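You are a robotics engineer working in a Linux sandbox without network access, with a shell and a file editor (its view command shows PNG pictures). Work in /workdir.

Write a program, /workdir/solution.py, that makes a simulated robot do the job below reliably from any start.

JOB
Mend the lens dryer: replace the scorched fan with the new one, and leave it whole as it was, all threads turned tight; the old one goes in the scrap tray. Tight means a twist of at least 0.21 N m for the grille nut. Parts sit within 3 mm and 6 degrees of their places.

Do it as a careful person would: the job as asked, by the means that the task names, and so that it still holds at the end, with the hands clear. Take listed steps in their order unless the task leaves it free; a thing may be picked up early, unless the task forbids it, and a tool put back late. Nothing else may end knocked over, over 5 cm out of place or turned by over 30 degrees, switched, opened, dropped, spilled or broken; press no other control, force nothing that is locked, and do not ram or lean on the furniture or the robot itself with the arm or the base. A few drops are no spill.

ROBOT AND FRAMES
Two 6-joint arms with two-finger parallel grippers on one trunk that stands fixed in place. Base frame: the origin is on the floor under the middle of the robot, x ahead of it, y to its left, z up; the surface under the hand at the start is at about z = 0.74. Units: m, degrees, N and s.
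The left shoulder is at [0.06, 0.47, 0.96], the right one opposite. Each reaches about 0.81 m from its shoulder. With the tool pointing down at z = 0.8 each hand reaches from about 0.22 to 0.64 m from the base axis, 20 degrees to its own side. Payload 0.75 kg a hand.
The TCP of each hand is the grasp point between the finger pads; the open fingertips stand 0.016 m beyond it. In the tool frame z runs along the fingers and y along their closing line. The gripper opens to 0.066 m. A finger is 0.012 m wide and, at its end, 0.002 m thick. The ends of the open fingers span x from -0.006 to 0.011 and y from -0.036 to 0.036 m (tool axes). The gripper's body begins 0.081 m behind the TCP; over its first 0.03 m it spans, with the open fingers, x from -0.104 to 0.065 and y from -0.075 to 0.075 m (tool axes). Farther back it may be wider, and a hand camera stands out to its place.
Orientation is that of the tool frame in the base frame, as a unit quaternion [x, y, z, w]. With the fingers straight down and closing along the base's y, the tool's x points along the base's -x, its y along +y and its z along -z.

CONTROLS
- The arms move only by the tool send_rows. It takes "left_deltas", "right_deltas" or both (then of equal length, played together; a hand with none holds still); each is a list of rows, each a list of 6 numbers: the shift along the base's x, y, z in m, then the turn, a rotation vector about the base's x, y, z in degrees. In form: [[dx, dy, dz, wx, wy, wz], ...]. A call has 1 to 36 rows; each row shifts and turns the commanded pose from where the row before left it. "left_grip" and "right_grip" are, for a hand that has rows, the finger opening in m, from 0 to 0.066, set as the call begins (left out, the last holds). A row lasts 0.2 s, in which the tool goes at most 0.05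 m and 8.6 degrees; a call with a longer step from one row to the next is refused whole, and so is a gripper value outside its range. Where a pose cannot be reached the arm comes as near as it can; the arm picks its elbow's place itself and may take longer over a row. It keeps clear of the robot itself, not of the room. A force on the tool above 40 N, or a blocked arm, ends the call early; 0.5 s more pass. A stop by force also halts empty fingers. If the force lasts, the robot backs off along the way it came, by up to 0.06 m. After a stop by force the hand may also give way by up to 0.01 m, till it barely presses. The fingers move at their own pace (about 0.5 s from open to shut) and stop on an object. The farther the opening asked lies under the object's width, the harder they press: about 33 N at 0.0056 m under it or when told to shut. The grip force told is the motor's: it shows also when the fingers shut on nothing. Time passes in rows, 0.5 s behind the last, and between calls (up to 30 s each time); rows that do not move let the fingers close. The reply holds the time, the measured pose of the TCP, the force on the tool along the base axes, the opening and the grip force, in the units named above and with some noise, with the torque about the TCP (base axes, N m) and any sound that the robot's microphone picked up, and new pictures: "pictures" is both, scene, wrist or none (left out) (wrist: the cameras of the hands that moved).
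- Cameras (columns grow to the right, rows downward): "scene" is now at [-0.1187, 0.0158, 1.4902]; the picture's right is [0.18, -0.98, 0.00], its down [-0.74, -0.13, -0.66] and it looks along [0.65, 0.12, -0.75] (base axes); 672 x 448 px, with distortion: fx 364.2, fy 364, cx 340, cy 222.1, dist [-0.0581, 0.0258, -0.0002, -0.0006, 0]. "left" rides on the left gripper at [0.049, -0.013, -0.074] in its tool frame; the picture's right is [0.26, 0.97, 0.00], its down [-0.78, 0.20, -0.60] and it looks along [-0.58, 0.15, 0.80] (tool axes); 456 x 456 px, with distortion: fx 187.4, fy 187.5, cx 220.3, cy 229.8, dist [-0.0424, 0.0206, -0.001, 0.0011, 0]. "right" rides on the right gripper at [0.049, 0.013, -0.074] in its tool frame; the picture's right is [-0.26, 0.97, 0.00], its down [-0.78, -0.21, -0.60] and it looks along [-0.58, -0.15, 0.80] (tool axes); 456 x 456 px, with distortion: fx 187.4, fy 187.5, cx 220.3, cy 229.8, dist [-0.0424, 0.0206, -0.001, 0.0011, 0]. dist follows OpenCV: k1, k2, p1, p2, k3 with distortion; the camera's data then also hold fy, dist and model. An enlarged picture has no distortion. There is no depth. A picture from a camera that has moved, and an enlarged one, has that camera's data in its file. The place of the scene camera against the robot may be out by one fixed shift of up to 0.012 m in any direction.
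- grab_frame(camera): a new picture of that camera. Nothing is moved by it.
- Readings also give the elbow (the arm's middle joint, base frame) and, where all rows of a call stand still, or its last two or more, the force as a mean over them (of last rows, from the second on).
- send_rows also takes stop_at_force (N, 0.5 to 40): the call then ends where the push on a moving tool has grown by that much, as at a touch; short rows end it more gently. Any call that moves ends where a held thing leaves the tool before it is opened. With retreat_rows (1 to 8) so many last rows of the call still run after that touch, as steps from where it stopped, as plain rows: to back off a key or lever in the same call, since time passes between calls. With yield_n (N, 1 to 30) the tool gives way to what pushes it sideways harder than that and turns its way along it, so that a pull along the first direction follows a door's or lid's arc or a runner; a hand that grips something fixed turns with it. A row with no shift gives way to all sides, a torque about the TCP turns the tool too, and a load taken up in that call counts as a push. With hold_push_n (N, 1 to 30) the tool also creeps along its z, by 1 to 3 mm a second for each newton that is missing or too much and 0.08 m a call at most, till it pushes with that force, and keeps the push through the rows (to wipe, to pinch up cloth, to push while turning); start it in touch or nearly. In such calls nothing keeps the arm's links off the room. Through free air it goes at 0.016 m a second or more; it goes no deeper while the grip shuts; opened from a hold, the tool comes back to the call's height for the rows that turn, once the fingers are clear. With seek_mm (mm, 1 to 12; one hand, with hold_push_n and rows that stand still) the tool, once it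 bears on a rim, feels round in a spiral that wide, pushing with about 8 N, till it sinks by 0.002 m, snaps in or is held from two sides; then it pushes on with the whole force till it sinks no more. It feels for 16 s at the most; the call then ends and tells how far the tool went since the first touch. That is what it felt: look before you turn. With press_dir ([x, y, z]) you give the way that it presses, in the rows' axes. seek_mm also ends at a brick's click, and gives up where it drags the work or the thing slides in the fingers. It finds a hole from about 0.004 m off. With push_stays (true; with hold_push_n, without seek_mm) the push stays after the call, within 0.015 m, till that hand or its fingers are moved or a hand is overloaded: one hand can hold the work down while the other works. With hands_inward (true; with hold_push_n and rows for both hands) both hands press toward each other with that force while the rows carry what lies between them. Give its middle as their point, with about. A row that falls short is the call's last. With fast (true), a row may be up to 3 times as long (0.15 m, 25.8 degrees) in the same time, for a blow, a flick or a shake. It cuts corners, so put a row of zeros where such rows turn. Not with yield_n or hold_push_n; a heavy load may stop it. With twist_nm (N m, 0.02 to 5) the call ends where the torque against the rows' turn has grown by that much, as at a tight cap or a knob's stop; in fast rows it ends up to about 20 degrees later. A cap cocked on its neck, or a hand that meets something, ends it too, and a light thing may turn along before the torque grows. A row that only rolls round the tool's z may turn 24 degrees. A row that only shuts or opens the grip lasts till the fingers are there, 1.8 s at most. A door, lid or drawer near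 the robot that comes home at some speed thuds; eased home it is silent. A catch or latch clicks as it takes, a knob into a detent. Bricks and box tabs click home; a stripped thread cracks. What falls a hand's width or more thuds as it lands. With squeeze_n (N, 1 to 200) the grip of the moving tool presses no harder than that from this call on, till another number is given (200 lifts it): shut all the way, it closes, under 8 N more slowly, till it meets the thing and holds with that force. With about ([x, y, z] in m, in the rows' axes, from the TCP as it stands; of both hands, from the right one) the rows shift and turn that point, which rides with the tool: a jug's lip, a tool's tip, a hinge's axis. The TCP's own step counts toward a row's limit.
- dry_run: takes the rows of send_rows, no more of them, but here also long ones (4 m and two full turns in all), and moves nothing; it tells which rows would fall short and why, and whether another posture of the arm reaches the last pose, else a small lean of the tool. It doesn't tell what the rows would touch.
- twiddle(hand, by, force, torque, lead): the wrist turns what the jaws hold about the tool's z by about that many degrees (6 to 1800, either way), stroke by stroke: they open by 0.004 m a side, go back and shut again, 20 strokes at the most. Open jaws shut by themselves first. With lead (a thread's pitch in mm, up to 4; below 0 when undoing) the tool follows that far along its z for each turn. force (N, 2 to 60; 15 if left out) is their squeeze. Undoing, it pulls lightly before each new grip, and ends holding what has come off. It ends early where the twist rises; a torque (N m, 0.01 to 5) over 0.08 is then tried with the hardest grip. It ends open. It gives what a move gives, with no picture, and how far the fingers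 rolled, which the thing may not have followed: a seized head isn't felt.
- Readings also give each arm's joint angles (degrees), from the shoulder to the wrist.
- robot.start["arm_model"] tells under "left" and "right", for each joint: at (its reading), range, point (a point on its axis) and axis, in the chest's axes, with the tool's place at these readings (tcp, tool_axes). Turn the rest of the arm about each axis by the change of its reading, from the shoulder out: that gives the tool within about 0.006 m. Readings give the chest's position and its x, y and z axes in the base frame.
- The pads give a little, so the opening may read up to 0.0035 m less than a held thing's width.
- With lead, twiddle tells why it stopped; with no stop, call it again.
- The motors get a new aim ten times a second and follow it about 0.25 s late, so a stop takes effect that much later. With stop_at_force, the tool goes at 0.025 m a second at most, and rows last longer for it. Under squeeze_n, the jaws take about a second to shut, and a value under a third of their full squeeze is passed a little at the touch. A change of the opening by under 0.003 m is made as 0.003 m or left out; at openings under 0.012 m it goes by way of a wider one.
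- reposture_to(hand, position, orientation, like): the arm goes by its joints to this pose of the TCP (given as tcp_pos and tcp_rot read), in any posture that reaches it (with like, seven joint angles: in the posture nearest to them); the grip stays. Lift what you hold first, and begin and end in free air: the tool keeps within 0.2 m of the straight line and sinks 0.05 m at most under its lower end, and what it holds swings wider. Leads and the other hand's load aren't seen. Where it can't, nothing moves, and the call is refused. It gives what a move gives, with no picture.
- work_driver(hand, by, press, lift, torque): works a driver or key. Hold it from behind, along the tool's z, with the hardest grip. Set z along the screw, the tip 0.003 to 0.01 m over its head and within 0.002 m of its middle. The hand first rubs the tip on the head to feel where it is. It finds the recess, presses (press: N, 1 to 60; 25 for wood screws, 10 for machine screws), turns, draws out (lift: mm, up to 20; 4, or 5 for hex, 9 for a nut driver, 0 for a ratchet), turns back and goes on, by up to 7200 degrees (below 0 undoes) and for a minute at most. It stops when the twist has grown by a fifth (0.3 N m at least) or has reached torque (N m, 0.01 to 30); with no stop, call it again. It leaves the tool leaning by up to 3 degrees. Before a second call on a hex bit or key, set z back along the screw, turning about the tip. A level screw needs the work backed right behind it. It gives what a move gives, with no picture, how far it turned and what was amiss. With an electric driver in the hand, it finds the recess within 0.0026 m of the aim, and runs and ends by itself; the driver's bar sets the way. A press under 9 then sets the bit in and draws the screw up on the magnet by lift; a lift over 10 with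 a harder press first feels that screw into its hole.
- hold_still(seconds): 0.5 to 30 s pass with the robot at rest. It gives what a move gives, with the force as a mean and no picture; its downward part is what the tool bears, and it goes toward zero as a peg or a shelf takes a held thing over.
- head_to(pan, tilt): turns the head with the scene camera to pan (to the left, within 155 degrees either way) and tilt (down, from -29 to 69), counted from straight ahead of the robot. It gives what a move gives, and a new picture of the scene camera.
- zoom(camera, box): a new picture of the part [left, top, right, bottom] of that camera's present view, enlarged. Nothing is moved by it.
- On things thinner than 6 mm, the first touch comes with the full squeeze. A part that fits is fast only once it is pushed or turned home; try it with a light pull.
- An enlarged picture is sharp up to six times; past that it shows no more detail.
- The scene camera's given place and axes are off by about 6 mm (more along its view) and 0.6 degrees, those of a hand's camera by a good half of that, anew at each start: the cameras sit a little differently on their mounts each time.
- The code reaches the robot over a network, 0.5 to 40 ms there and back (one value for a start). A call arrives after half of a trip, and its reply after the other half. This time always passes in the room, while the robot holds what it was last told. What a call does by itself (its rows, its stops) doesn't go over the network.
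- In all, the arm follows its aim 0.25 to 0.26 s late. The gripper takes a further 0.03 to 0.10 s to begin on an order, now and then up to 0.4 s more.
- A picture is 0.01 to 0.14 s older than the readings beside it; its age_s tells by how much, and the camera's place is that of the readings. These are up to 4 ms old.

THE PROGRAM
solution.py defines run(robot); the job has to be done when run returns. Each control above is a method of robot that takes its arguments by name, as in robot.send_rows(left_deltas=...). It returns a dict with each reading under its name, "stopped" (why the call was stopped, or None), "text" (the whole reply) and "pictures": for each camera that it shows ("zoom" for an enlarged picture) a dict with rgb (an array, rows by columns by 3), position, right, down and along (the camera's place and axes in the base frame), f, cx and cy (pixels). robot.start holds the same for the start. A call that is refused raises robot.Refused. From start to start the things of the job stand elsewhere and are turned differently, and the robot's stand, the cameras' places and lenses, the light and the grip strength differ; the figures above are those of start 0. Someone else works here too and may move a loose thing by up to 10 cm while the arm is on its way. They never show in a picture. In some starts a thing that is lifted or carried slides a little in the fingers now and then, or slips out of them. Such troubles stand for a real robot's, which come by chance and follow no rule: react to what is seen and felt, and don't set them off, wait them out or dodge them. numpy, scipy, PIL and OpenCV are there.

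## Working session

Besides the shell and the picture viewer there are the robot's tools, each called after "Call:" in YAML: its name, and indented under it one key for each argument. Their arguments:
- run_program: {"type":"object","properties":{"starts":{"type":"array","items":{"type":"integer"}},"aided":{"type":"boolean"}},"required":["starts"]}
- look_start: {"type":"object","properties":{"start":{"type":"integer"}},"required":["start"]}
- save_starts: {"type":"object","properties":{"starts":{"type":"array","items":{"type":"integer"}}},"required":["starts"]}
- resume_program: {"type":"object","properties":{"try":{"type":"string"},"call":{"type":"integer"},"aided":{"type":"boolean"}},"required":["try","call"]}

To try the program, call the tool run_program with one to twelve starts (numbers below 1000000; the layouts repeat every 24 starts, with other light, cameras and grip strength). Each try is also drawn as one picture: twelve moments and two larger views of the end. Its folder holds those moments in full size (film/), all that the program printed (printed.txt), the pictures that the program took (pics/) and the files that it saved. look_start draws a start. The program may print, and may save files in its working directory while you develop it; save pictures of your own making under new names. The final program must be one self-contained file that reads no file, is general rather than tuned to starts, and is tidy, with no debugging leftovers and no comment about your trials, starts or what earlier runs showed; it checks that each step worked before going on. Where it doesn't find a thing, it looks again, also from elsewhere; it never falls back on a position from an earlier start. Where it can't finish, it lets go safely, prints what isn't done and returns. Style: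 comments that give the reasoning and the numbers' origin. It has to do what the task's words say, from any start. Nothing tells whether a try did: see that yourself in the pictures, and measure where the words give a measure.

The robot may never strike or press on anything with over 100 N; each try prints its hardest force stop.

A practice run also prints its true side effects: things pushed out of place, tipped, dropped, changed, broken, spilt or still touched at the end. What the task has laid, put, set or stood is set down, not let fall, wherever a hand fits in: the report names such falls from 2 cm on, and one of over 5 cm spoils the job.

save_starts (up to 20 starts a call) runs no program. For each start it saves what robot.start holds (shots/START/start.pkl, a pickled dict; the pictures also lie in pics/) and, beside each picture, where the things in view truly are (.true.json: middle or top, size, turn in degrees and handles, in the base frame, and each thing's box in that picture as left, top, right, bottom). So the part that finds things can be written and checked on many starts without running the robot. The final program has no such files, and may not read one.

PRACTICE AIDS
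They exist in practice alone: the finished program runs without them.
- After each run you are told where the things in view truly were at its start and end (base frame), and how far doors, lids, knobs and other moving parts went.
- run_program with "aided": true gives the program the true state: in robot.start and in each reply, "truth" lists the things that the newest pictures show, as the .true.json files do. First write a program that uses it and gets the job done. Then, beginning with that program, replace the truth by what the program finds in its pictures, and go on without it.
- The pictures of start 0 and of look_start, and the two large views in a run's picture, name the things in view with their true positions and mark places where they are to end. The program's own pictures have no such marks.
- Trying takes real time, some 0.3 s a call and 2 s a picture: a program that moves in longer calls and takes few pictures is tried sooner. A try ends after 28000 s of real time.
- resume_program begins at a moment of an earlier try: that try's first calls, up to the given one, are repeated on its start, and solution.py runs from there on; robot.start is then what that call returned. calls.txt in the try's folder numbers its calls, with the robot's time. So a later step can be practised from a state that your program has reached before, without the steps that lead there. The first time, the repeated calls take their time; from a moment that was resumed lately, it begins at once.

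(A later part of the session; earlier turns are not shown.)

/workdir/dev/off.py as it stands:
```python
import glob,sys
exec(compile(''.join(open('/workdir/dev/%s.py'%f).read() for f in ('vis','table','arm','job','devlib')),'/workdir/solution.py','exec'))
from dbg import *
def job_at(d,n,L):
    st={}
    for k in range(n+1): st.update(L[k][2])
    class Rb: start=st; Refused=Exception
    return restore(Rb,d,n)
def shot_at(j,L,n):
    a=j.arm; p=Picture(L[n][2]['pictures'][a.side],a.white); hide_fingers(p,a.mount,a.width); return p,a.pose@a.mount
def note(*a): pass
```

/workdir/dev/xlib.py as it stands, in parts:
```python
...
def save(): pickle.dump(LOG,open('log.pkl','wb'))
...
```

```bash
cd /workdir/dev && cat arm.py table.py
```

```text
# ---------------------------------------------------------------------------------------------------------------------
# The arms

# In free air the joints' friction reads as a force against the motion: up to 4 N going down and 7 N going up.
# Clearly more than both means that the hand has caught on something.
DRAG, CAUGHT = 4, 9
ROW_TIME, MOST_ROWS = 0.2, 36
ROW_SHIFT, ROW_TURN = 49 * MM, 8.5 * DEG  # just within what send_rows takes
WIDE_OPEN = 66 * MM


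class Trouble(Exception):
    """A step did not come off; the job looks at the table afresh and goes on from what it finds."""


def easing(seconds):
    """The share of the way that is done after each row, slower at both ends."""
    count = int(np.ceil(seconds / ROW_TIME)) + 1
    pace = np.minimum(np.minimum(np.arange(count), np.arange(count)[::-1]) + 1, 2.5)
    return np.cumsum(pace) / pace.sum()


class Arm:
    """A soft arm and its camera.

    The joints sag and stick, so the hand does not stand where it is told to. The arm therefore keeps its aim (the
    commanded joint angles) apart from the read angles q, and lets the aim lead by the sag and the friction.
    """
    JOINTS = [0, 1, 3, 4, 5, 6]  # of the seven that are read, the third has no range
    # From the arm model: the TCP's distance from the wrist's centre, and upper arm plus forearm less 5 mm.
    HAND, REACH = 0.2, 0.601
    # Measured as aim less reading in free air: each joint's give per N m of load; the lead that it takes to move it,
    # unloaded and as a share of its sag; and by how much that lead scatters.
    GIVE = np.array([0, 0.003, 0.0022, 0.008, 0.011, 0])
    STICK, STICK_LOADED = np.array([0.27, 0.08, 0.15, 0.15, 0, 0.23]) * DEG, np.array([0, 0.56, 0.75, 0, 0, 0])
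    SLACK = np.array([0.1, 0.25, 0.25, 0.15, 0.3, 0.3]) * DEG

    def __init__(self, robot, side):
        self.robot, self.side = robot, side
        model, chest = robot.start["arm_model"][side], np.array(robot.start["chest position"])
        self.rest = np.array(model["at"])[self.JOINTS] * DEG
        self.points = np.array(model["point"])[self.JOINTS] + chest
        self.axes = unit(np.array(model["axis"])[self.JOINTS])
        self.tool = frame(model["tcp"] + chest, Rotation.from_matrix(np.transpose(model["tool_axes"])).as_matrix())
        self.shoulder = self.points[1]
        self.shift, self.offsets = np.zeros(3), np.zeros(6)  # errors of the readings, see calibrate
        self.bias = np.zeros(6)                              # error of the aim as it is kept here, see wind
        self.read(robot.start)
        self.reset_aim()
        self.parked, self.calibrated = False, False
        self.least_width = 0.0                               # under this opening, the held part is gone
        data = robot.start["pictures"][side]
        self.white = white_point(data["rgb"])
        self.lens = Picture(data, self.white)
        self.mount = fit_mount(self.lens, self.width, inv(self.pose) @ self.lens.told)

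    # Kinematics

    def chain(self, q):
        """The tool's pose as it would be read at these joint angles, and each joint's axis and point."""
        T, axes, points = np.eye(4), [], []
        for axis, point, angle in zip(self.axes, self.points, q - self.rest):
            axes.append(T[:3, :3] @ axis)
            points.append(apply(T, point))
            R = turn(axis * angle)
            T = T @ frame(point - R @ point, R)
        return T @ self.tool, np.array(axes), np.array(points)

    def jacobian(self, q, point=(0, 0, 0)):
        T, axes, points = self.chain(q)
        return T, np.vstack([np.cross(axes, apply(T, point) - points).T, axes.T])

    def solve(self, goal, q):
        """The joint angles near q at which the tool would be read at the goal."""
        for _ in range(40):
            T, J = self.jacobian(q)
            miss = way_to(T, goal)
            if np.abs(miss).max() < 1e-6:
                return q
            step = np.linalg.solve(J.T @ J + 1e-8 * np.eye(6), J.T @ miss)
            q = q + step / max(1, np.abs(step).max() / 0.3)
        raise Trouble(f"the {self.side} hand does not reach {goal[:3, 3].round(3)}")

    @property
    def pose(self):
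        """The tool's true pose, as far as it is known."""
        return frame(self.shift) @ self.chain(self.q + self.offsets)[0]

    def joints_for(self, pose, near):
        return self.solve(frame(-self.shift) @ pose, near + self.offsets) - self.offsets

    def calibrate(self, pose):
        """Take the tool's true pose: its turn from the read one goes to the wrist's joints, the rest is a shift."""
        self.shift = np.zeros(3)
        for _ in range(4):
            T, J = self.jacobian(self.q + self.offsets)
            self.offsets[3:] += np.linalg.solve(J[3:, 3:], way_to(T, pose)[3:])
        self.shift, self.calibrated = (pose - self.pose)[:3, 3], True

    def facing(self, point):
        return heading_of(point - self.shoulder)

    def wrist(self, pose):
        """The wrist's centre, counted from the shoulder."""
        return pose[:3, 3] - self.shift - self.HAND * pose[:3, 2] - self.shoulder

    def stretch(self, pose):
        """How far the wrist would lie beyond the arm's reach. Low down, the shoulder's end of range shortens that."""
        wrist = self.wrist(pose)
        return np.linalg.norm(wrist) - self.REACH + 0.15 * max(0.04 - wrist[2], 0)

    def bend(self, pose):
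        """How far the hand points under the forearm's line. With both in line, the wrist's joints would whirl."""
        wrist = self.wrist(pose)
        slope = np.arcsin(unit(wrist)[2]) - np.arccos(min(np.linalg.norm(wrist) / self.REACH, 1))
        under = turn(UP * heading_of(wrist)) @ [np.sin(slope), 0, -np.cos(slope)]
        return np.arcsin(np.clip(under @ pose[:3, 2], -1, 1))

    def eased(self, pose):
        """The pose, leant outward about the TCP as far as it takes to reach it."""
        lean = turn(turn(UP * self.facing(pose[:3, 3])) @ [0, -0.5 * DEG, 0])
        for _ in range(90):
            if self.stretch(pose) < 0:
                break
            pose = frame(pose[:3, 3], lean @ pose[:3, :3])
        return pose

    def polar(self, pose):
        """Bearing, radius and height about the shoulder; then roll and lean, counted from that bearing."""
        offset, bearing = pose[:3, 3] - self.shoulder, self.facing(pose[:3, 3])
        R = turn(-UP * bearing) @ pose[:3, :3]
        lean = unit(np.cross(R[:, 2], UP)) * lean_of(pose)
        return np.r_[bearing, np.hypot(*offset[:2]), pose[2, 3], heading_of(-turn(-lean) @ R[:, 0]), lean[:2]]

    def wrist_steps(self, point, ways):
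        """Steps of the wrist's joints alone that shift a point of the tool along x and y and turn it about z."""
        J = self.jacobian(self.q + self.offsets, point)[1]
        return np.linalg.solve(J[[0, 1, 5], 3:], ways).T @ np.eye(6)[3:]

    # Softness

    def sag(self, q):
        """How far the joints give under the weights (kg) of elbow, forearm and hand that go with GIVE."""
        T, axes, points = self.chain(q)
        torque = np.zeros(6)
        for joints, mass, at in ((2, 0.17, points[2]), (3, 0.69, points[4]), (6, 0.7, apply(T, -UP * self.HAND / 2))):
            torque[:joints] += (np.cross(at - points, -9.81 * mass * UP) * axes).sum(1)[:joints]
        return torque * self.GIVE

    def friction(self, q):
        """How far the aim has to lead each joint to move it."""
        return self.STICK + np.abs(self.sag(q)) * self.STICK_LOADED

    def wound_on(self, lead, step, q):
        """The lead after a step. It grows faster than the step, so that a joint that turns back sticks only briefly."""
        return np.clip(lead + 2.5 * step, -self.friction(q), self.friction(q))

    def wind(self):
        """How far the aim leads each joint now. In free air friction bounds that, which mends a wrongly kept aim."""
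        lead = self.aim - self.q + self.sag(self.q)
        bound = self.friction(self.q) + self.SLACK
        wind = np.clip(lead - self.bias, -bound, bound)
        self.bias = lead - wind
        return wind

    def reset_aim(self):
        """At first, and after a stop, the robot holds the hand where it stands."""
        self.aim, self.lead = self.q - self.sag(self.q), np.zeros(6)

    # Talking to the robot

    def read(self, reply):
        def value(name):
            return np.array(reply[f"{self.side}_{name}"])

        # A joint's tenth of a degree is a millimetre at the hand. The TCP's pose refines it, each weighed by its noise.
        q = value("joint angles")[self.JOINTS] * DEG
        T, J = self.jacobian(q)
        miss = way_to(T, frame(value("tcp_pos"), Rotation.from_quat(value("tcp_rot")).as_matrix()))
        weight = 1 / np.repeat([0.12 * MM, 0.06 * DEG], 3)
        A = J * weight[:, None]
        self.q = q + np.linalg.solve(A.T @ A + np.eye(6) / (0.035 * DEG) ** 2, A.T @ (weight * miss))
        self.force, self.width = value("contact_force"), float(value("width"))
        self.twist = -value("torque") @ T[:3, 2]  # against turning clockwise, as seen from above

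    def shot(self, close_on=None):
        """A picture of the hand's camera, whole or enlarged round a point, and that camera's pose."""
        camera = self.pose @ self.mount
        if close_on is None:
            data = self.robot.grab_frame(camera=self.side)["pictures"][self.side]
        else:
            half = self.lens.width // 5
            middle = np.clip(self.lens.project(apply(inv(camera), close_on)), half, 4 * half).astype(int)
            box = np.r_[middle - half, middle + half].tolist()
            data = self.robot.zoom(camera=self.side, box=box)["pictures"]["zoom"]
        picture = Picture(data, self.white)
        hide_fingers(picture, self.mount, self.width)
        return picture, camera

    def send(self, rows, grip=None, **options):
        """Send rows. Only a stop at a twist that was asked for is returned; any other mishap is a trouble."""
        options[f"{self.side}_deltas"] = (np.array(rows) / [1, 1, 1, DEG, DEG, DEG]).tolist()
        if grip is not None:
            options[f"{self.side}_grip"], self.least_width = float(grip), 0.0
        reply = self.robot.send_rows(**options)
        self.read(reply)
        if reply["stopped"]:
            self.reset_aim()
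            if "twist_nm" not in options:
                raise Trouble(f"the {self.side} arm was stopped: {reply['stopped']}")
        if f"{self.side} hand out of reach" in reply["text"]:
            self.reset_aim()
            raise Trouble(f"the {self.side} hand did not get where it was sent")
        if self.least_width and self.width < self.least_width:
            self.least_width = 0.0
            raise Trouble(f"the {self.side} hand has lost its hold")
        return reply["stopped"]

    def play(self, aims, **options):
        """Take the aim through joint angles, one row to each where the rows' limits allow."""
        poses = [self.chain(aim)[0] for aim in [self.aim] + aims]
        rows = []
        for row in map(way_to, poses, poses[1:]):
            pieces = 1 + int(max(np.linalg.norm(row[:3]) / ROW_SHIFT, np.linalg.norm(row[3:]) / ROW_TURN))
            rows += [row / pieces] * pieces
        self.aim = aims[-1]
        for k in range(0, len(rows), MOST_ROWS):
            self.send(rows[k:k + MOST_ROWS], **options)

    def anchor(self):
        """Rows are relative, and a stop leaves the robot's own aim in doubt. Naming the pose outright ends that."""
        self.aim, self.bias = self.aim - self.bias, np.zeros(6)
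        T = self.chain(self.aim)[0]
        self.read(self.robot.reposture_to(hand=self.side, position=T[:3, 3].tolist(),
                                          orientation=Rotation.from_matrix(T[:3, :3]).as_quat().tolist(),
                                          like=np.insert(self.aim / DEG, 2, 0).tolist()))

    # Moves in free air: these go by where the hand is

    def follow(self, path, **options):
        self.lead, aims = self.wind(), []
        for before, q in zip([self.q] + path, path):
            self.lead = self.wound_on(self.lead, q - before, q)
            aims.append(q - self.sag(q) + self.bias + self.lead)
        self.play(aims, **options)

    def move(self, goal, speed=0.1):
        """A straight line to the goal, turning by 35 degrees a second at most, which a row still takes."""
        start, path = self.pose, [self.q]
        way = way_to(start, goal)
        for share in easing(max(np.linalg.norm(way[:3]) / speed, np.linalg.norm(way[3:]) / (35 * DEG))):
            path.append(self.joints_for(self.eased(moved(start, share * way)), path[-1]))
        self.follow(path[1:])

    def travel(self, goal, level, **options):
        """Up to the level, round the shoulder and down again: so the wrist never passes the end of its roll."""
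        corners = np.repeat([self.polar(self.pose), self.polar(goal)], 2, 0)
        corners[1:3, 2] = np.maximum(corners[1:3, 2], level)
        speeds, path = [30 * DEG, 0.2, 0.15, 36 * DEG, 20 * DEG, 20 * DEG], [self.q]
        for a, b in zip(corners, corners[1:]):
            seconds = (np.abs(b - a) / speeds).max()
            for share in easing(seconds) if seconds else ():
                bearing, radius, z, roll, *lean = a + share * (b - a)
                pose = (frame(self.shoulder * [1, 1, 0], yaw=bearing)
                        @ frame([radius, 0, z], turn(lean + [0]) @ tool_down(roll)))
                path.append(self.joints_for(self.eased(pose), path[-1]))
        self.follow(path[1:], **options)

    def steer(self, goal, point, sink=0.0):
        """Bring a point of the tool over its place in the goal by the wrist alone, whose friction counts least."""
        J = self.jacobian(self.q + self.offsets, point)[1]
        step = self.wrist_steps(point, way_to(self.pose, goal, point)[[0, 1, 5]])
        step += np.linalg.solve(J, [0, 0, -sink, 0, 0, 0])
        wind, friction = self.wind(), self.friction(self.q)
        bound = np.maximum(friction, np.abs(wind))
        more = np.where(friction > 0, np.clip(wind + 2.5 * step, -bound, bound) - wind, 0)
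        self.lead = np.clip(wind + more, -friction, friction)
        self.play([self.aim + step + more])

    def settle(self, goal, point, tolerance):
        """Bring a point of the tool to its place in the goal. It tells whether the way down was free."""
        for _ in range(8):
            miss, spin = way_to(self.pose, goal, point).reshape(2, 3)
            if self.force[2] > CAUGHT + 1 and miss[2] < 1.8 * MM:
                return False
            # The wrist alone makes up for 3.5 mm at the cost of a degree of lean; more takes the whole arm.
            if np.linalg.norm(miss[:2]) > 3.5 * MM or abs(miss[2]) > 1.8 * MM or np.linalg.norm(spin[:2]) > 1.2 * DEG:
                self.move(goal, 0.03)
            elif np.linalg.norm(miss[:2]) > tolerance or abs(spin[2]) > tolerance / 0.1:
                self.steer(goal, point)
            else:
                break
        return True

    def relax(self):
        """Take the lead out of the aim, so that the hand neither creeps on nor drags what it is about to grip."""
        self.lead = np.zeros(6)
        self.play([self.aim - self.wind() * [1, 1, 1, 0, 0, 0]])

    # Moves in touch with something: these shift the aim, wherever the hand has got to

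    def nudge(self, shift=(0, 0, 0), spin=(0, 0, 0), rows=1, **options):
        row = np.r_[shift, spin] / rows
        for _ in range(rows):
            self.aim = self.solve(moved(self.chain(self.aim)[0], row), self.aim)
        return self.send([row] * rows, **options)

    def roll(self, angle, rise=0.0, step=15 * DEG, **options):
        """Turn the wrist's last joint, anticlockwise as seen from above. Such a row may turn by up to 24 degrees."""
        axis = -self.chain(self.aim)[0][:3, 2]
        return self.nudge(axis * rise, axis * angle, int(np.ceil(abs(angle) / step)), **options)

    def slide(self, rise, speed=0.025):
        """Straight up or down, for a hand that a stud guides."""
        count = int(np.ceil(abs(rise) / speed / ROW_TIME))
        before, aims = self.q, [self.aim]
        for k in range(1, count + 1):
            q = self.joints_for(raised(self.pose, rise * k / count), before)
            lead = self.wound_on(self.lead, q - before, q)
            aims.append(aims[-1] + q - before - self.sag(q) + self.sag(before) + lead - self.lead)
            before, self.lead = q, lead
        self.play(aims[1:])

    def unload(self, way=1):
        """Back away, up or down, till the hand has truly moved: at first the aim only unwinds the joints."""
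        start = self.pose[2, 3]
        for _ in range(8):
            self.slide(way * 4 * MM)
            if way * (self.pose[2, 3] - start) > 3 * MM or way * self.force[2] < -CAUGHT:
                break

    def wiggle(self, point):
        """Rock a point of the tool both ways and then the tool about it, dying away so that no strain is left."""
        ways = turn(UP * heading_of(self.pose[:3, 0])) * [3.5 * MM, 3.5 * MM, 2.5 * DEG]
        self.play([self.aim + share * step for step in self.wrist_steps(point, ways)
                   for share in (1, 1, -1, -1, 0.7, 0.7, -0.4, 0)])


# ---------------------------------------------------------------------------------------------------------------------
# Maps of the table

# A grid over all of the table that the arms reach, about as fine as a pixel of the head's camera there.
CELL = 2.5 * MM
CELLS = np.stack(np.meshgrid(np.arange(0.1, 0.8, CELL), np.arange(-0.55, 0.62, CELL), [TABLE], indexing="ij"),
                 -1)[:, :, 0]


def top_view(picture, camera, height=0.0):
    """The tones at a height over the table as seen from above, with the brightness counted from the table's."""
    uv = picture.project(apply(inv(camera), CELLS + height * UP))
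    view, shown = sample(picture.tones, uv), picture.shows(uv)
    view[..., 0] -= np.percentile(view[shown, 0], 60)
    return view, shown


def blobs(picture, camera, solid, height):
    """The places, at a height over the table, that look like a patch of the solid's colour and size; best first."""
    view, shown = top_view(picture, camera, height + (solid.z0 + solid.z1) / 2)
    rivals = [solid.colour, COLOUR_NAMES.index("table")]
    odds = np.exp(-0.5 * (((view[..., None, :] - COLOUR_MEAN[rivals]) / COLOUR_SPREAD[rivals]) ** 2).sum(-1))
    like = shown * odds[..., 0] / (odds.sum(-1) + 0.03)  # the 0.03 stands for all other colours
    radius = (solid.shapes[0].r + solid.shapes[0].b) / CELL
    score = cv2.GaussianBlur(like, (0, 0), 0.7 * radius) - cv2.GaussianBlur(like, (0, 0), 1.5 * radius)
    peaks = (score > 0.03) & (score == cv2.dilate(score, np.ones((int(radius) | 1,) * 2)))
    return CELLS[peaks][np.argsort(-score[peaks])] + height * UP


def room_in(mask):
    """Each cell's distance from the mask's border: above 0 inside, below 0 outside."""
    inside, outside = (cv2.distanceTransform(np.uint8(m), cv2.DIST_L2, 5) for m in (mask, ~mask))
    return np.clip(inside - outside, -400, 400) * CELL


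def lookup(grid, points):
    index = np.round((points[..., :2] - CELLS[0, 0, :2]) / CELL).astype(int)
    index = np.clip(index, 0, np.array(grid.shape) - 1)
    return grid[index[..., 0], index[..., 1]]


def hulls(mask, joint=False):
    """The convex hull of each piece of a mask, or of all pieces together."""
    filled = np.zeros(mask.shape, np.uint8)
    contours = cv2.findContours(np.uint8(mask), cv2.RETR_EXTERNAL, cv2.CHAIN_APPROX_SIMPLE)[0]
    for contour in [np.vstack(contours)] if joint and contours else contours:
        cv2.fillConvexPoly(filled, cv2.convexHull(contour), 1)
    return filled > 0


def map_table(picture, camera, bodies):
    """Two maps: the room on the bare table, and the distance from whatever stands on it besides the bodies."""
    view, shown = top_view(picture, camera)
    # Bare table is even, grey and lighter than the floor, in stretches over 3 cm wide and of 2 square dm at least.
    slope = np.hypot(*np.gradient(cv2.GaussianBlur(view[..., 0], (0, 0), 1.0)))
    plain = shown & (slope < 0.025) & (view[..., 0] > -0.6) & (np.hypot(view[..., 1], view[..., 2]) < 0.06)
    _, labels, sizes, _ = cv2.connectedComponentsWithStats(np.uint8(room_in(plain) > 15 * MM))
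    bare = room_in((labels > 0) & (sizes[labels, cv2.CC_STAT_AREA] * CELL ** 2 > 0.02)) > -15 * MM
    # Whatever else covers more than 4 cm of it, like the standing leaflet, is a thing to keep clear of.
    rays = unit(apply(inv(camera), CELLS[::2, ::2]))
    depth, _ = first_hit([(solids, inv(camera) @ T) for solids, T in bodies], rays.reshape(-1, 3))
    known = cv2.resize(np.uint8(np.isfinite(depth)).reshape(rays.shape[:2]), bare.shape[::-1]) > 0
    strange = hulls(bare, joint=True) & ~bare & (room_in(known) < -20 * MM)
    strange = hulls(room_in(room_in(strange) > 20 * MM) > -20 * MM)
    return room_in(bare), room_in(~strange)
```

```bash
cd /workdir/dev && sed -n 255,266p job.py; cat s.sh; ./s.sh 047 | cut -c1-220 | head -70; cat devlib.py | head -120
```

```text
            if not missing:
                break
        # The dryer's home is where it is first seen, or where someone else has put it since.
        jump = (self.base.last - before)[:3, 3]
        if np.linalg.norm(jump) > 25 * MM:
            self.home = self.home + jump
        for thing in missing:
            if thing not in self.parts:
                raise Trouble(f"the {thing.name} is nowhere to be seen")
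            thing.lose(thing.last)

    def locate(self, part):
#!/bin/bash
# s.sh RUN : one line of steps, and the troubles of each try
for d in /workdir/runs/$1*; do echo "== $(basename $d) $(grep -c STEP $d/out.txt) steps, $(grep -c entered $d/out.txt) entries; $(grep -E 'END' $d/out.txt)"; grep -E -A1 'TROUBLE' $d/out.txt | grep -v '^--' | paste - - | sed 's/TROUBLE\tTrouble://' | cut -c1-130; grep -A12 -E 'Traceback|File "' $d/out.txt | tail -4 | cut -c1-200; done
== 047_start139 22 steps, 6 entries; #658 END t944 True
== 047_start140 22 steps, 6 entries; #671 END t936 True
== 047_start150 22 steps, 6 entries; #679 END t968 True
== 047_start151 22 steps, 7 entries; #688 END t983 True
== 047_start152 22 steps, 6 entries; #646 END t921 True
== 047_start153 22 steps, 6 entries; #655 END t930 True
== 047_start154 22 steps, 6 entries; #648 END t915 True
== 047_start155 26 steps, 6 entries; #660 END t991 True
#504  the second grille nut is not where it was.
== 047_start156 22 steps, 6 entries; #643 END t934 True
== 047_start157 24 steps, 6 entries; #678 END t977 True
#218  the left hand has lost its hold.
== 047_start158 24 steps, 6 entries; #676 END t1031 True
#434  the second grille nut is not where it was.
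== 047_start159 24 steps, 18 entries; #897 END t1165 True
#446  the fan shroud does not go on.


import pickle, time, os, traceback, sys, copy
np.set_printoptions(precision=1, suppress=True, linewidth=200, floatmode='fixed')
LOG = []; SNAP = {}; JOB = []
def things_of(j): return [j.base, j.tray] + j.parts
def dumps():
    if not JOB: return None
    j = JOB[0]; T = things_of(j)
    rest = {k: v for k, v in j.__dict__.items() if k not in ('robot', 'arms', 'arm', 'held', 'base', 'tray', 'old', 'new', 'plates', 'nuts', 'parts', 'room', 'leeway', 'tries')}
    return pickle.dumps(dict(arms=[{k: v for k, v in a.__dict__.items() if k not in ('robot', 'reply', 'lens', 'play')} for a in j.arms], arm=j.arms.index(j.arm),
        held=T.index(j.held) if j.held else None, things=[{k: v for k, v in t.__dict__.items() if k not in ('solids', 'outline')} for t in T], rest=rest))
def restore(robot, d, n, start=None):
    S = pickle.load(open('/workdir/runs/%s/snap.pkl' % d, 'rb'))
    class R0: start = S['start']; Refused = Exception
    j = Job(R0); s = pickle.loads(S[n]); j.robot = robot; T = things_of(j)
    for a, x in zip(j.arms, s['arms']):
        a.__dict__.update(x); a.robot = robot; a.lead = x.get('wound', a.lead)
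        if a.side + '_tcp_pos' in (start or robot.start): a.read(start or robot.start)
        if 'skew' in x: P = a.chain(a.q)[0]; a.calibrate(frame(P[:3, 3] + a.shift, a.skew @ P[:3, :3]))
    for t, x in zip(T, s['things']): t.__dict__.update(x)
    j.__dict__.update(s['rest']); j.tries = []; j.arm = j.arms[s['arm']]; j.held = None if s['held'] is None else T[s['held']]
    j.room, j.leeway = S['maps']; SNAP['start'] = S['start']
    return j
def resume(robot, d, n):
    j = restore(robot, d, n); LOG.extend([('none', {}, {})] * n); JOB.append(j); return j
def note(*a): print(*a)
LAST = []
def note_fit(edges, miss, sure): LAST[:] = [edges, miss, sure]
_fit_init = Fit.__init__
def _fit(f, T, H, good=None):
    _fit_init(f, T, H, (False,) if good is None else good)
    if good is not None: f.edges, f.miss, f.sure, f.good = *LAST, good
Fit.__init__ = _fit
_pic_init = Picture.__init__
def _pic(p, data, white=(1, 1, 1)): _pic_init(p, data, white); p.rgb = data['rgb']
Picture.__init__ = _pic
def tag(): return '#%d' % (len(LOG) - 1)
def truth_of(name, near=None):
    ts = [t for t in (LOG[-1][2].get('truth', []) if LOG else []) if 'centre' in t and t['name'].startswith(name.replace('first ','').replace('second ',''))]
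    if near is not None: ts.sort(key=lambda t: np.linalg.norm(np.array(t['centre'])[:2] - near[:2]))
    return ' true %s y%s t%s' % (np.array(ts[0]['centre']) * 1000, ts[0].get('yaw'), ts[0].get('tilt')) if ts else ''
def note_see(j, thing, f, cam):
    T = cam @ f.T
    print('  ', tag(), 'see', thing.name, '%.2f/%d' % (f.share, f.count), (T[:3, 3] - UP * TABLE) / MM, 'y%.1f' % (heading_of(T[:3, 0]) / DEG), 'tilt', T[:2, 2] / DEG, truth_of(thing.name, T[:3, 3]))
def note_held(j, f):
    H = j.arm.mount @ f.T; p = apply(inv(j.hold), PAD)
    print('  ', tag(), 'held', j.held.name, '%.2f/%d' % (f.share, f.count), 'pad at', (apply(H, apply(inv(j.hold), PAD)) - PAD) / MM, rotvec(H[:3, :3] @ j.hold[:3, :3].T) / DEG, 'org', H[:3, 3] / MM, 'ax', H[:2, 2] / DEG)
def note_rel(j, t):
    T = inv(j.base.pose @ j.held.seat) @ j.place_of(j.held); h = j.held.holes
    print('  ', tag(), t, ((apply(T, h) - h) / MM).ravel(), 'tilt', T[:2, 2] / DEG, 'F', j.arm.force, 'w%.1f' % (j.arm.width / MM))
def note_step(j, step): print(tag(), 'STEP', step[0].__name__, step[1].name, 't%.0f' % LOG[-1][2].get('time', 0))
class Rec:
    def __init__(s, robot):
        s._r = robot; s.start = dict(robot.start); s.Refused = robot.Refused; LOG.append(('start', {}, s.start)); SNAP['start'] = s.start
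    def __getattr__(s, name):
        def f(**k):
            o = getattr(s._r, name)(**k); LOG.append((name, k, o)); SNAP[len(LOG) - 1] = dumps()
            ex = [l for l in o['text'].split('\n') if l.strip() and not l.startswith(('left', 'right', 'time', 'chest', 'head', 'pictures', 'truth', 'stops so far'))]
            if ex and name not in ('zoom', 'grab_frame', 'head_to'): print('  #%d !! %s:' % (len(LOG) - 1, name), ' | '.join(ex)[:300])
            return o
        return f
def show(arm, t=''):
    T = arm.pose
    print('  ', tag(), t, arm.side[0], T[:3, 3] / MM, 'tilt', T[:2, 2] / DEG, 'az %.1f' % (heading_of(-T[:3, 0]) / DEG), 'F', arm.force, 'Tz %.2f' % arm.twist, 'w %.1f' % (arm.width / MM))
def main(robot):
    JOB.append(Job(robot)); JOB[0].run()
def run(robot):
    r = Rec(robot); sys.stdout = open('out.txt', 'w', buffering=1)
    try: main(r); robot.head_to(pan=25, tilt=52)
    except Exception: print('\n'.join(l for l in traceback.format_exc().split('\n') if l.strip(' ~^'))[-500:])
    finally:
        if JOB: SNAP['maps'] = JOB[0].room, JOB[0].leeway
        pickle.dump(LOG, open('log.pkl', 'wb')); pickle.dump(SNAP, open('snap.pkl', 'wb'))
```

```bash
cd /workdir && for s in 139 140 150; do echo == $s; cat runs/046_start$s/printed.txt | cut -c1-200 | uniq -c; ls runs/046_start$s; ls runs/046_start$s/pics | wc -l; done
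```

```text
== 139
      1 Trouble: the left arm was stopped: stopped in row 6 (left hand): the held thing left the tool; the commanded pose is now the measured one.
      1 Trouble: the fingers met something on their way to the top grille.
     10 Trouble: the dryer is nowhere to be seen.
      1 Not done: the scorched fan is not in the scrap tray.
      1 Not done: the new fan is not fitted.
      1 Not done: the top grille is not fitted.
      1 Not done: the first grille nut is not fitted.
      1 Not done: the second grille nut is not fitted.
      1 Not done: the first grille nut was not turned tight.
      1 Not done: the second grille nut was not turned tight.
calls.txt
film
film.png
pics
printed.txt
solution.py
224
== 140
      1 Trouble: the right hand cannot hold the new fan at [0.37 0.1 ].
     10 Trouble: there is no room to lay the new fan down.
      1 Not done: the new fan is not fitted.
      1 Not done: the fan shroud is not fitted.
      1 Not done: the heater plate is not fitted.
      1 Not done: the top grille is not fitted.
      1 Not done: the first grille nut is not fitted.
      1 Not done: the second grille nut is not fitted.
      1 Not done: the first grille nut was not turned tight.
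      1 Not done: the second grille nut was not turned tight.
calls.txt
film
film.png
pics
printed.txt
solution.py
160
== 150
      1 Trouble: the left arm was stopped: stopped in row 1 (left hand): the force on the tool passed its limit at 40 N (the readings are from after the stop); the commanded pose is now the measured one.
      9 Trouble: the heater plate does not lie in the fingers as it should.
      1 Not done: the scorched fan is not in the scrap tray.
      1 Not done: the new fan is not fitted.
      1 Not done: the heater plate is not fitted.
      1 Not done: the top grille is not fitted.
      1 Not done: the first grille nut is not fitted.
      1 Not done: the second grille nut is not fitted.
      1 Not done: the first grille nut was not turned tight.
      1 Not done: the second grille nut was not turned tight.
calls.txt
film
film.png
pics
printed.txt
solution.py
146
```

```bash
cd /workdir && head -c 1500 runs/046_start150/calls.txt; echo; grep -n -i "stop" runs/046_start150/calls.txt | head; wc -l runs/046_start150/calls.txt; ls runs/046_start150/pics | grep png | tr '\n' ' '
```

```text
1 2.5 s send_rows
2 5.1 s send_rows
3 6.2 s head_to
4 17.4 s send_rows
5 17.4 s grab_frame
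6 22.8 s send_rows
7 26.9 s send_rows
8 26.9 s grab_frame
9 32.1 s send_rows
10 39.8 s send_rows
11 42.5 s send_rows
12 42.5 s grab_frame
13 44.3 s send_rows
14 44.4 s grab_frame
15 46.1 s send_rows
16 46.1 s grab_frame
17 47.3 s send_rows
18 48.0 s send_rows
19 49.4 s send_rows
20 54.3 s send_rows
21 55.3 s send_rows
22 59.2 s send_rows
23 59.2 s grab_frame
24 60.5 s send_rows
25 61.2 s send_rows
26 62.2 s send_rows
27 67.2 s send_rows
28 68.1 s send_rows
29 72.0 s send_rows
30 72.1 s grab_frame
31 73.2 s send_rows
32 74.1 s send_rows
33 74.8 s send_rows
34 75.7 s send_rows
35 80.8 s send_rows
36 81.8 s send_rows
37 85.7 s send_rows
38 85.7 s grab_frame
39 86.8 s send_rows
40 87.7 s send_rows
41 88.7 s send_rows
42 89.6 s send_rows
43 90.4 s send_rows
44 91.3 s send_rows
45 96.2 s send_rows
46 97.2 s send_rows
47 101.1 s send_rows
48 101.1 s grab_frame
49 102.2 s send_rows
50 103.3 s send_rows
51 104.2 s send_rows
52 105.0 s send_rows
53 105.9 s send_rows
54 110.8 s send_rows
55 111.7 s send_rows
56 115.7 s send_rows
57 115.7 s grab_frame
58 116.7 s send_rows
59 117.7 s send_rows
60 118.6 s send_rows
61 119.3 s send_rows
62 120.7 s send_rows
63 125.7 s send_rows
64 126.6 s send_rows
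65 130.6 s send_rows
66 130.6 s grab_frame
67 131.7 s send_rows
68 132.4 s send_rows
69 133.9 s send_rows
70 138.8 s send_rows
71 139.7 s send_rows
72 143.8 s send_rows
73 143.8 s grab_frame
74 145.1 s send
310 runs/046_start150/calls.txt
000_left.png 000_right.png 000_scene.png 004_scene.png 007_left.png 011_right.png 017_left.png 019_left.png 022_left.png 030_left.png 039_left.png 049_left.png 061_left.png 072_left.png 083_left.png 092_left.png 104_left.png 105_scene.png 107_left.png 116_left.png 120_right.png 122_right.png 124_right.png 139_right.png 147_right.png 155_right.png 162_right.png 168_right.png 179_right.png 192_right.png 204_right.png 205_scene.png 207_right.png 214_right.png 218_left.png 220_left.png 229_left.png 230_scene.png 232_left.png 240_left.png 242_left.png 245_left.png 257_left.png 258_scene.png 260_left.png 273_scene.png 274_scene.png 276_left.png 281_scene.png 282_scene.png 284_left.png 289_scene.png 290_scene.png 292_left.png 297_scene.png 298_scene.png 300_left.png 305_scene.png 306_scene.png 308_left.png 313_scene.png 314_scene.png 316_left.png 321_scene.png 322_scene.png 324_left.png 329_scene.png 330_scene.png 332_left.png 337_scene.png 338_scene.png 339_scene.png 341_left.png 
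```

View /workdir/runs/046_start150/film.png

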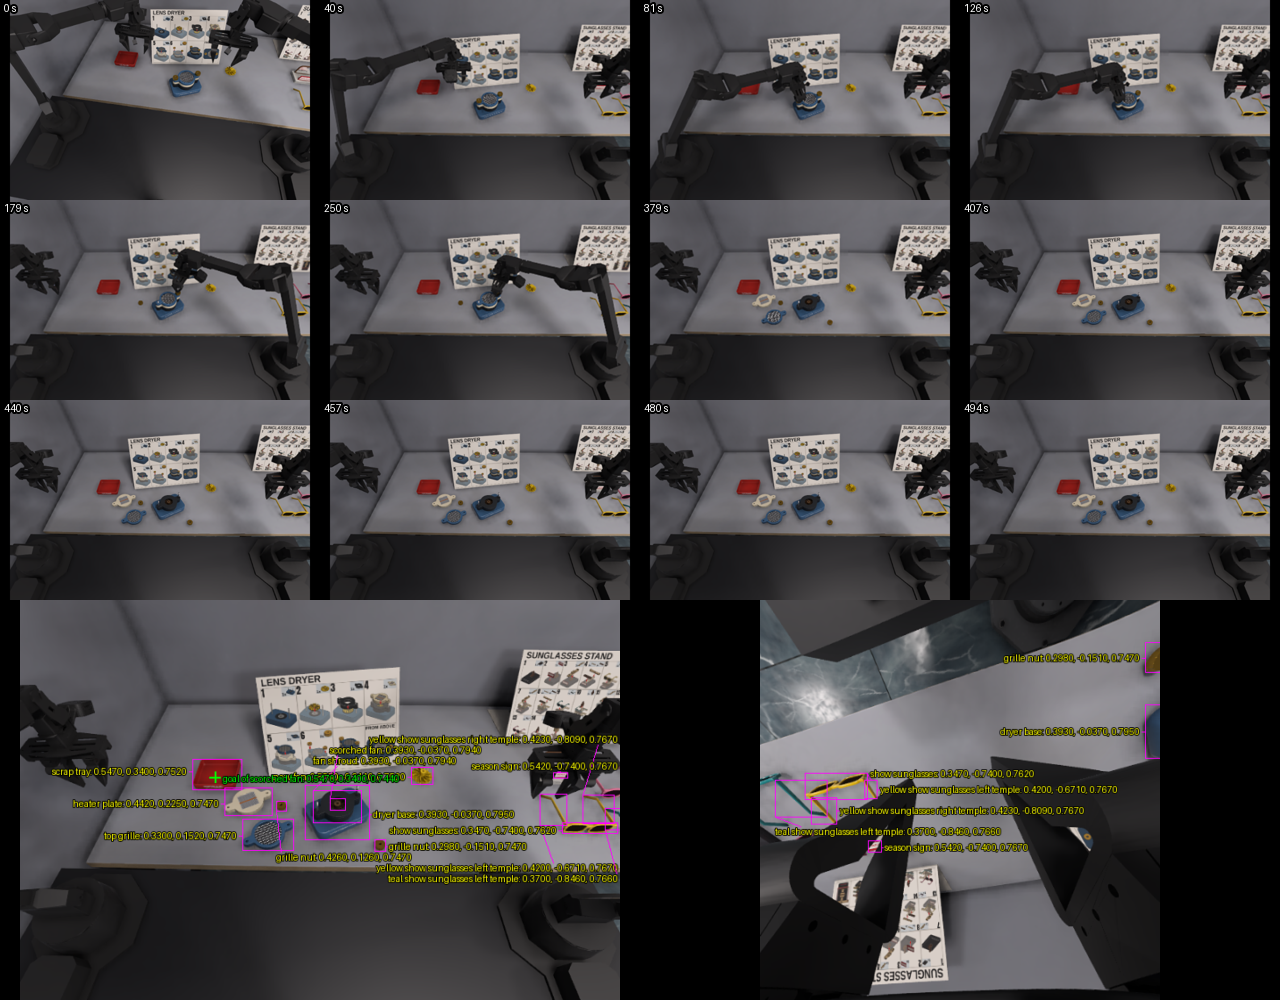

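```bash
cd /workdir && sed -n 225,256p runs/046_start150/calls.txt | tr '\n' ';'; cat > dev/m.py <<'E'
import sys, numpy as np
from PIL import Image, ImageDraw
d = sys.argv[1]; ims = []
for n in sys.argv[2:]:
    im = Image.open('/workdir/runs/%s/pics/%s.png' % (d, n)).convert('RGB'); ImageDraw.Draw(im).text((3, 3), n, fill='yellow'); ims.append(im)
W = 1400; x = y = 0; pos = []
for im in ims:
    if x + im.width > W: x = 0; y += 456
    pos.append((x, y)); x += im.width
M = Image.new('RGB', (W, y + 456))
for im, p in zip(ims, pos): M.paste(im, p)
M.save('/workdir/dev/m.png')
E
python3 dev/m.py 046_start150 232_left 260_left 276_left 258_scene 273_scene
```

```text
225 357.8 s grab_frame;226 359.0 s head_to;227 365.3 s send_rows;228 365.3 s grab_frame;229 367.3 s send_rows;230 368.5 s send_rows;231 369.2 s send_rows;232 369.9 s send_rows;233 370.6 s send_rows;234 371.4 s send_rows;235 372.1 s send_rows;236 372.8 s send_rows;237 375.6 s send_rows;238 376.3 s reposture_to;239 378.8 s send_rows;240 379.9 s head_to;241 382.7 s head_to;242 387.1 s send_rows;243 387.1 s grab_frame;244 388.0 s send_rows;245 389.3 s send_rows;246 390.0 s reposture_to;247 392.1 s send_rows;248 393.1 s head_to;249 395.5 s head_to;250 398.8 s send_rows;251 398.8 s grab_frame;252 399.7 s send_rows;253 401.0 s send_rows;254 401.7 s reposture_to;255 403.1 s send_rows;256 404.1 s head_to;
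```

View /workdir/dev/m.png

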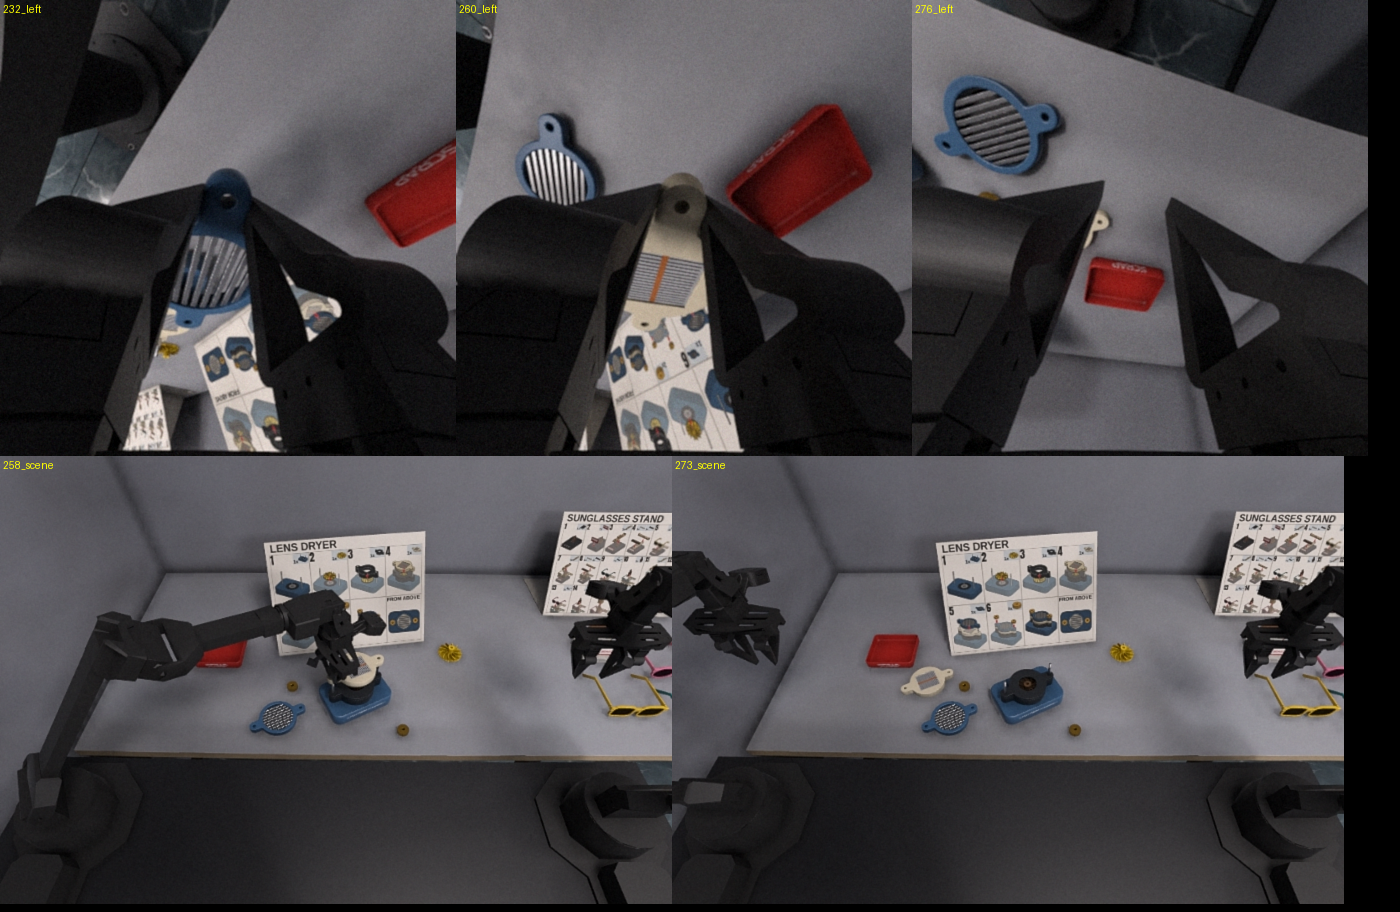

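```bash
cd /workdir && ls runs/046_start139/pics | grep png | sed -n 28,62p | tr '\n' ' '; echo; ls runs/046_start140/pics | grep png | tail -32 | tr '\n' ' '; cat dev/e32.py | head -40
```

```text
168_left.png 180_left.png 191_left.png 202_left.png 203_scene.png 205_left.png 212_left.png 214_left.png 217_left.png 224_left.png 225_scene.png 232_scene.png 234_left.png 237_zoom.png 240_left.png 247_scene.png 248_scene.png 249_scene.png 251_left.png 253_left.png 257_right.png 259_right.png 265_scene.png 266_scene.png 267_scene.png 269_left.png 271_left.png 274_right.png 277_right.png 283_scene.png 284_scene.png 285_scene.png 287_left.png 289_left.png 292_right.png 
285_left.png 286_scene.png 288_left.png 295_left.png 298_left.png 300_left.png 312_left.png 314_left.png 323_left.png 326_right.png 328_right.png 344_scene.png 345_scene.png 349_scene.png 350_scene.png 354_scene.png 355_scene.png 359_scene.png 360_scene.png 364_scene.png 365_scene.png 369_scene.png 370_scene.png 374_scene.png 375_scene.png 379_scene.png 380_scene.png 384_scene.png 385_scene.png 389_scene.png 390_scene.png 391_scene.png from off import *
import time,json
from multiprocessing import Pool
def f(d):
    L=load(d); n=len(L)-1
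    js=sorted(glob.glob('/workdir/runs/%s/pics/*_scene.json'%d),key=lambda s:int(s.split('/')[-1].split('_')[0]))[-1]
    data=json.load(open(js)); data['rgb']=np.array(Image.open(js[:-4]+'png').convert('RGB'))
    j=job_at(d,n,L); p=Picture(data,white_point(data['rgb']))
    if not j.scrapped: return d,'not scrapped'
    out=[]
    for t in j.tray,j.old:
        b=t.last.copy(); f=j.match(t,p,p.told,t.last,30*MM,2.5*DEG); ok=j.find(t,p,p.told); out+=[ok,'%.2f/%d'%(f.share,f.count),(t.last-b)[:2,3]/MM]
    return d,data['f'],*out,apply(inv(j.tray.pose),j.old.pose[:3,3])[:2]/MM
with Pool(2) as P:
    for r in P.imap(f,[x.split('/')[-1] for x in sorted(glob.glob('/workdir/runs/04[05]*'))]): print(*r)
```

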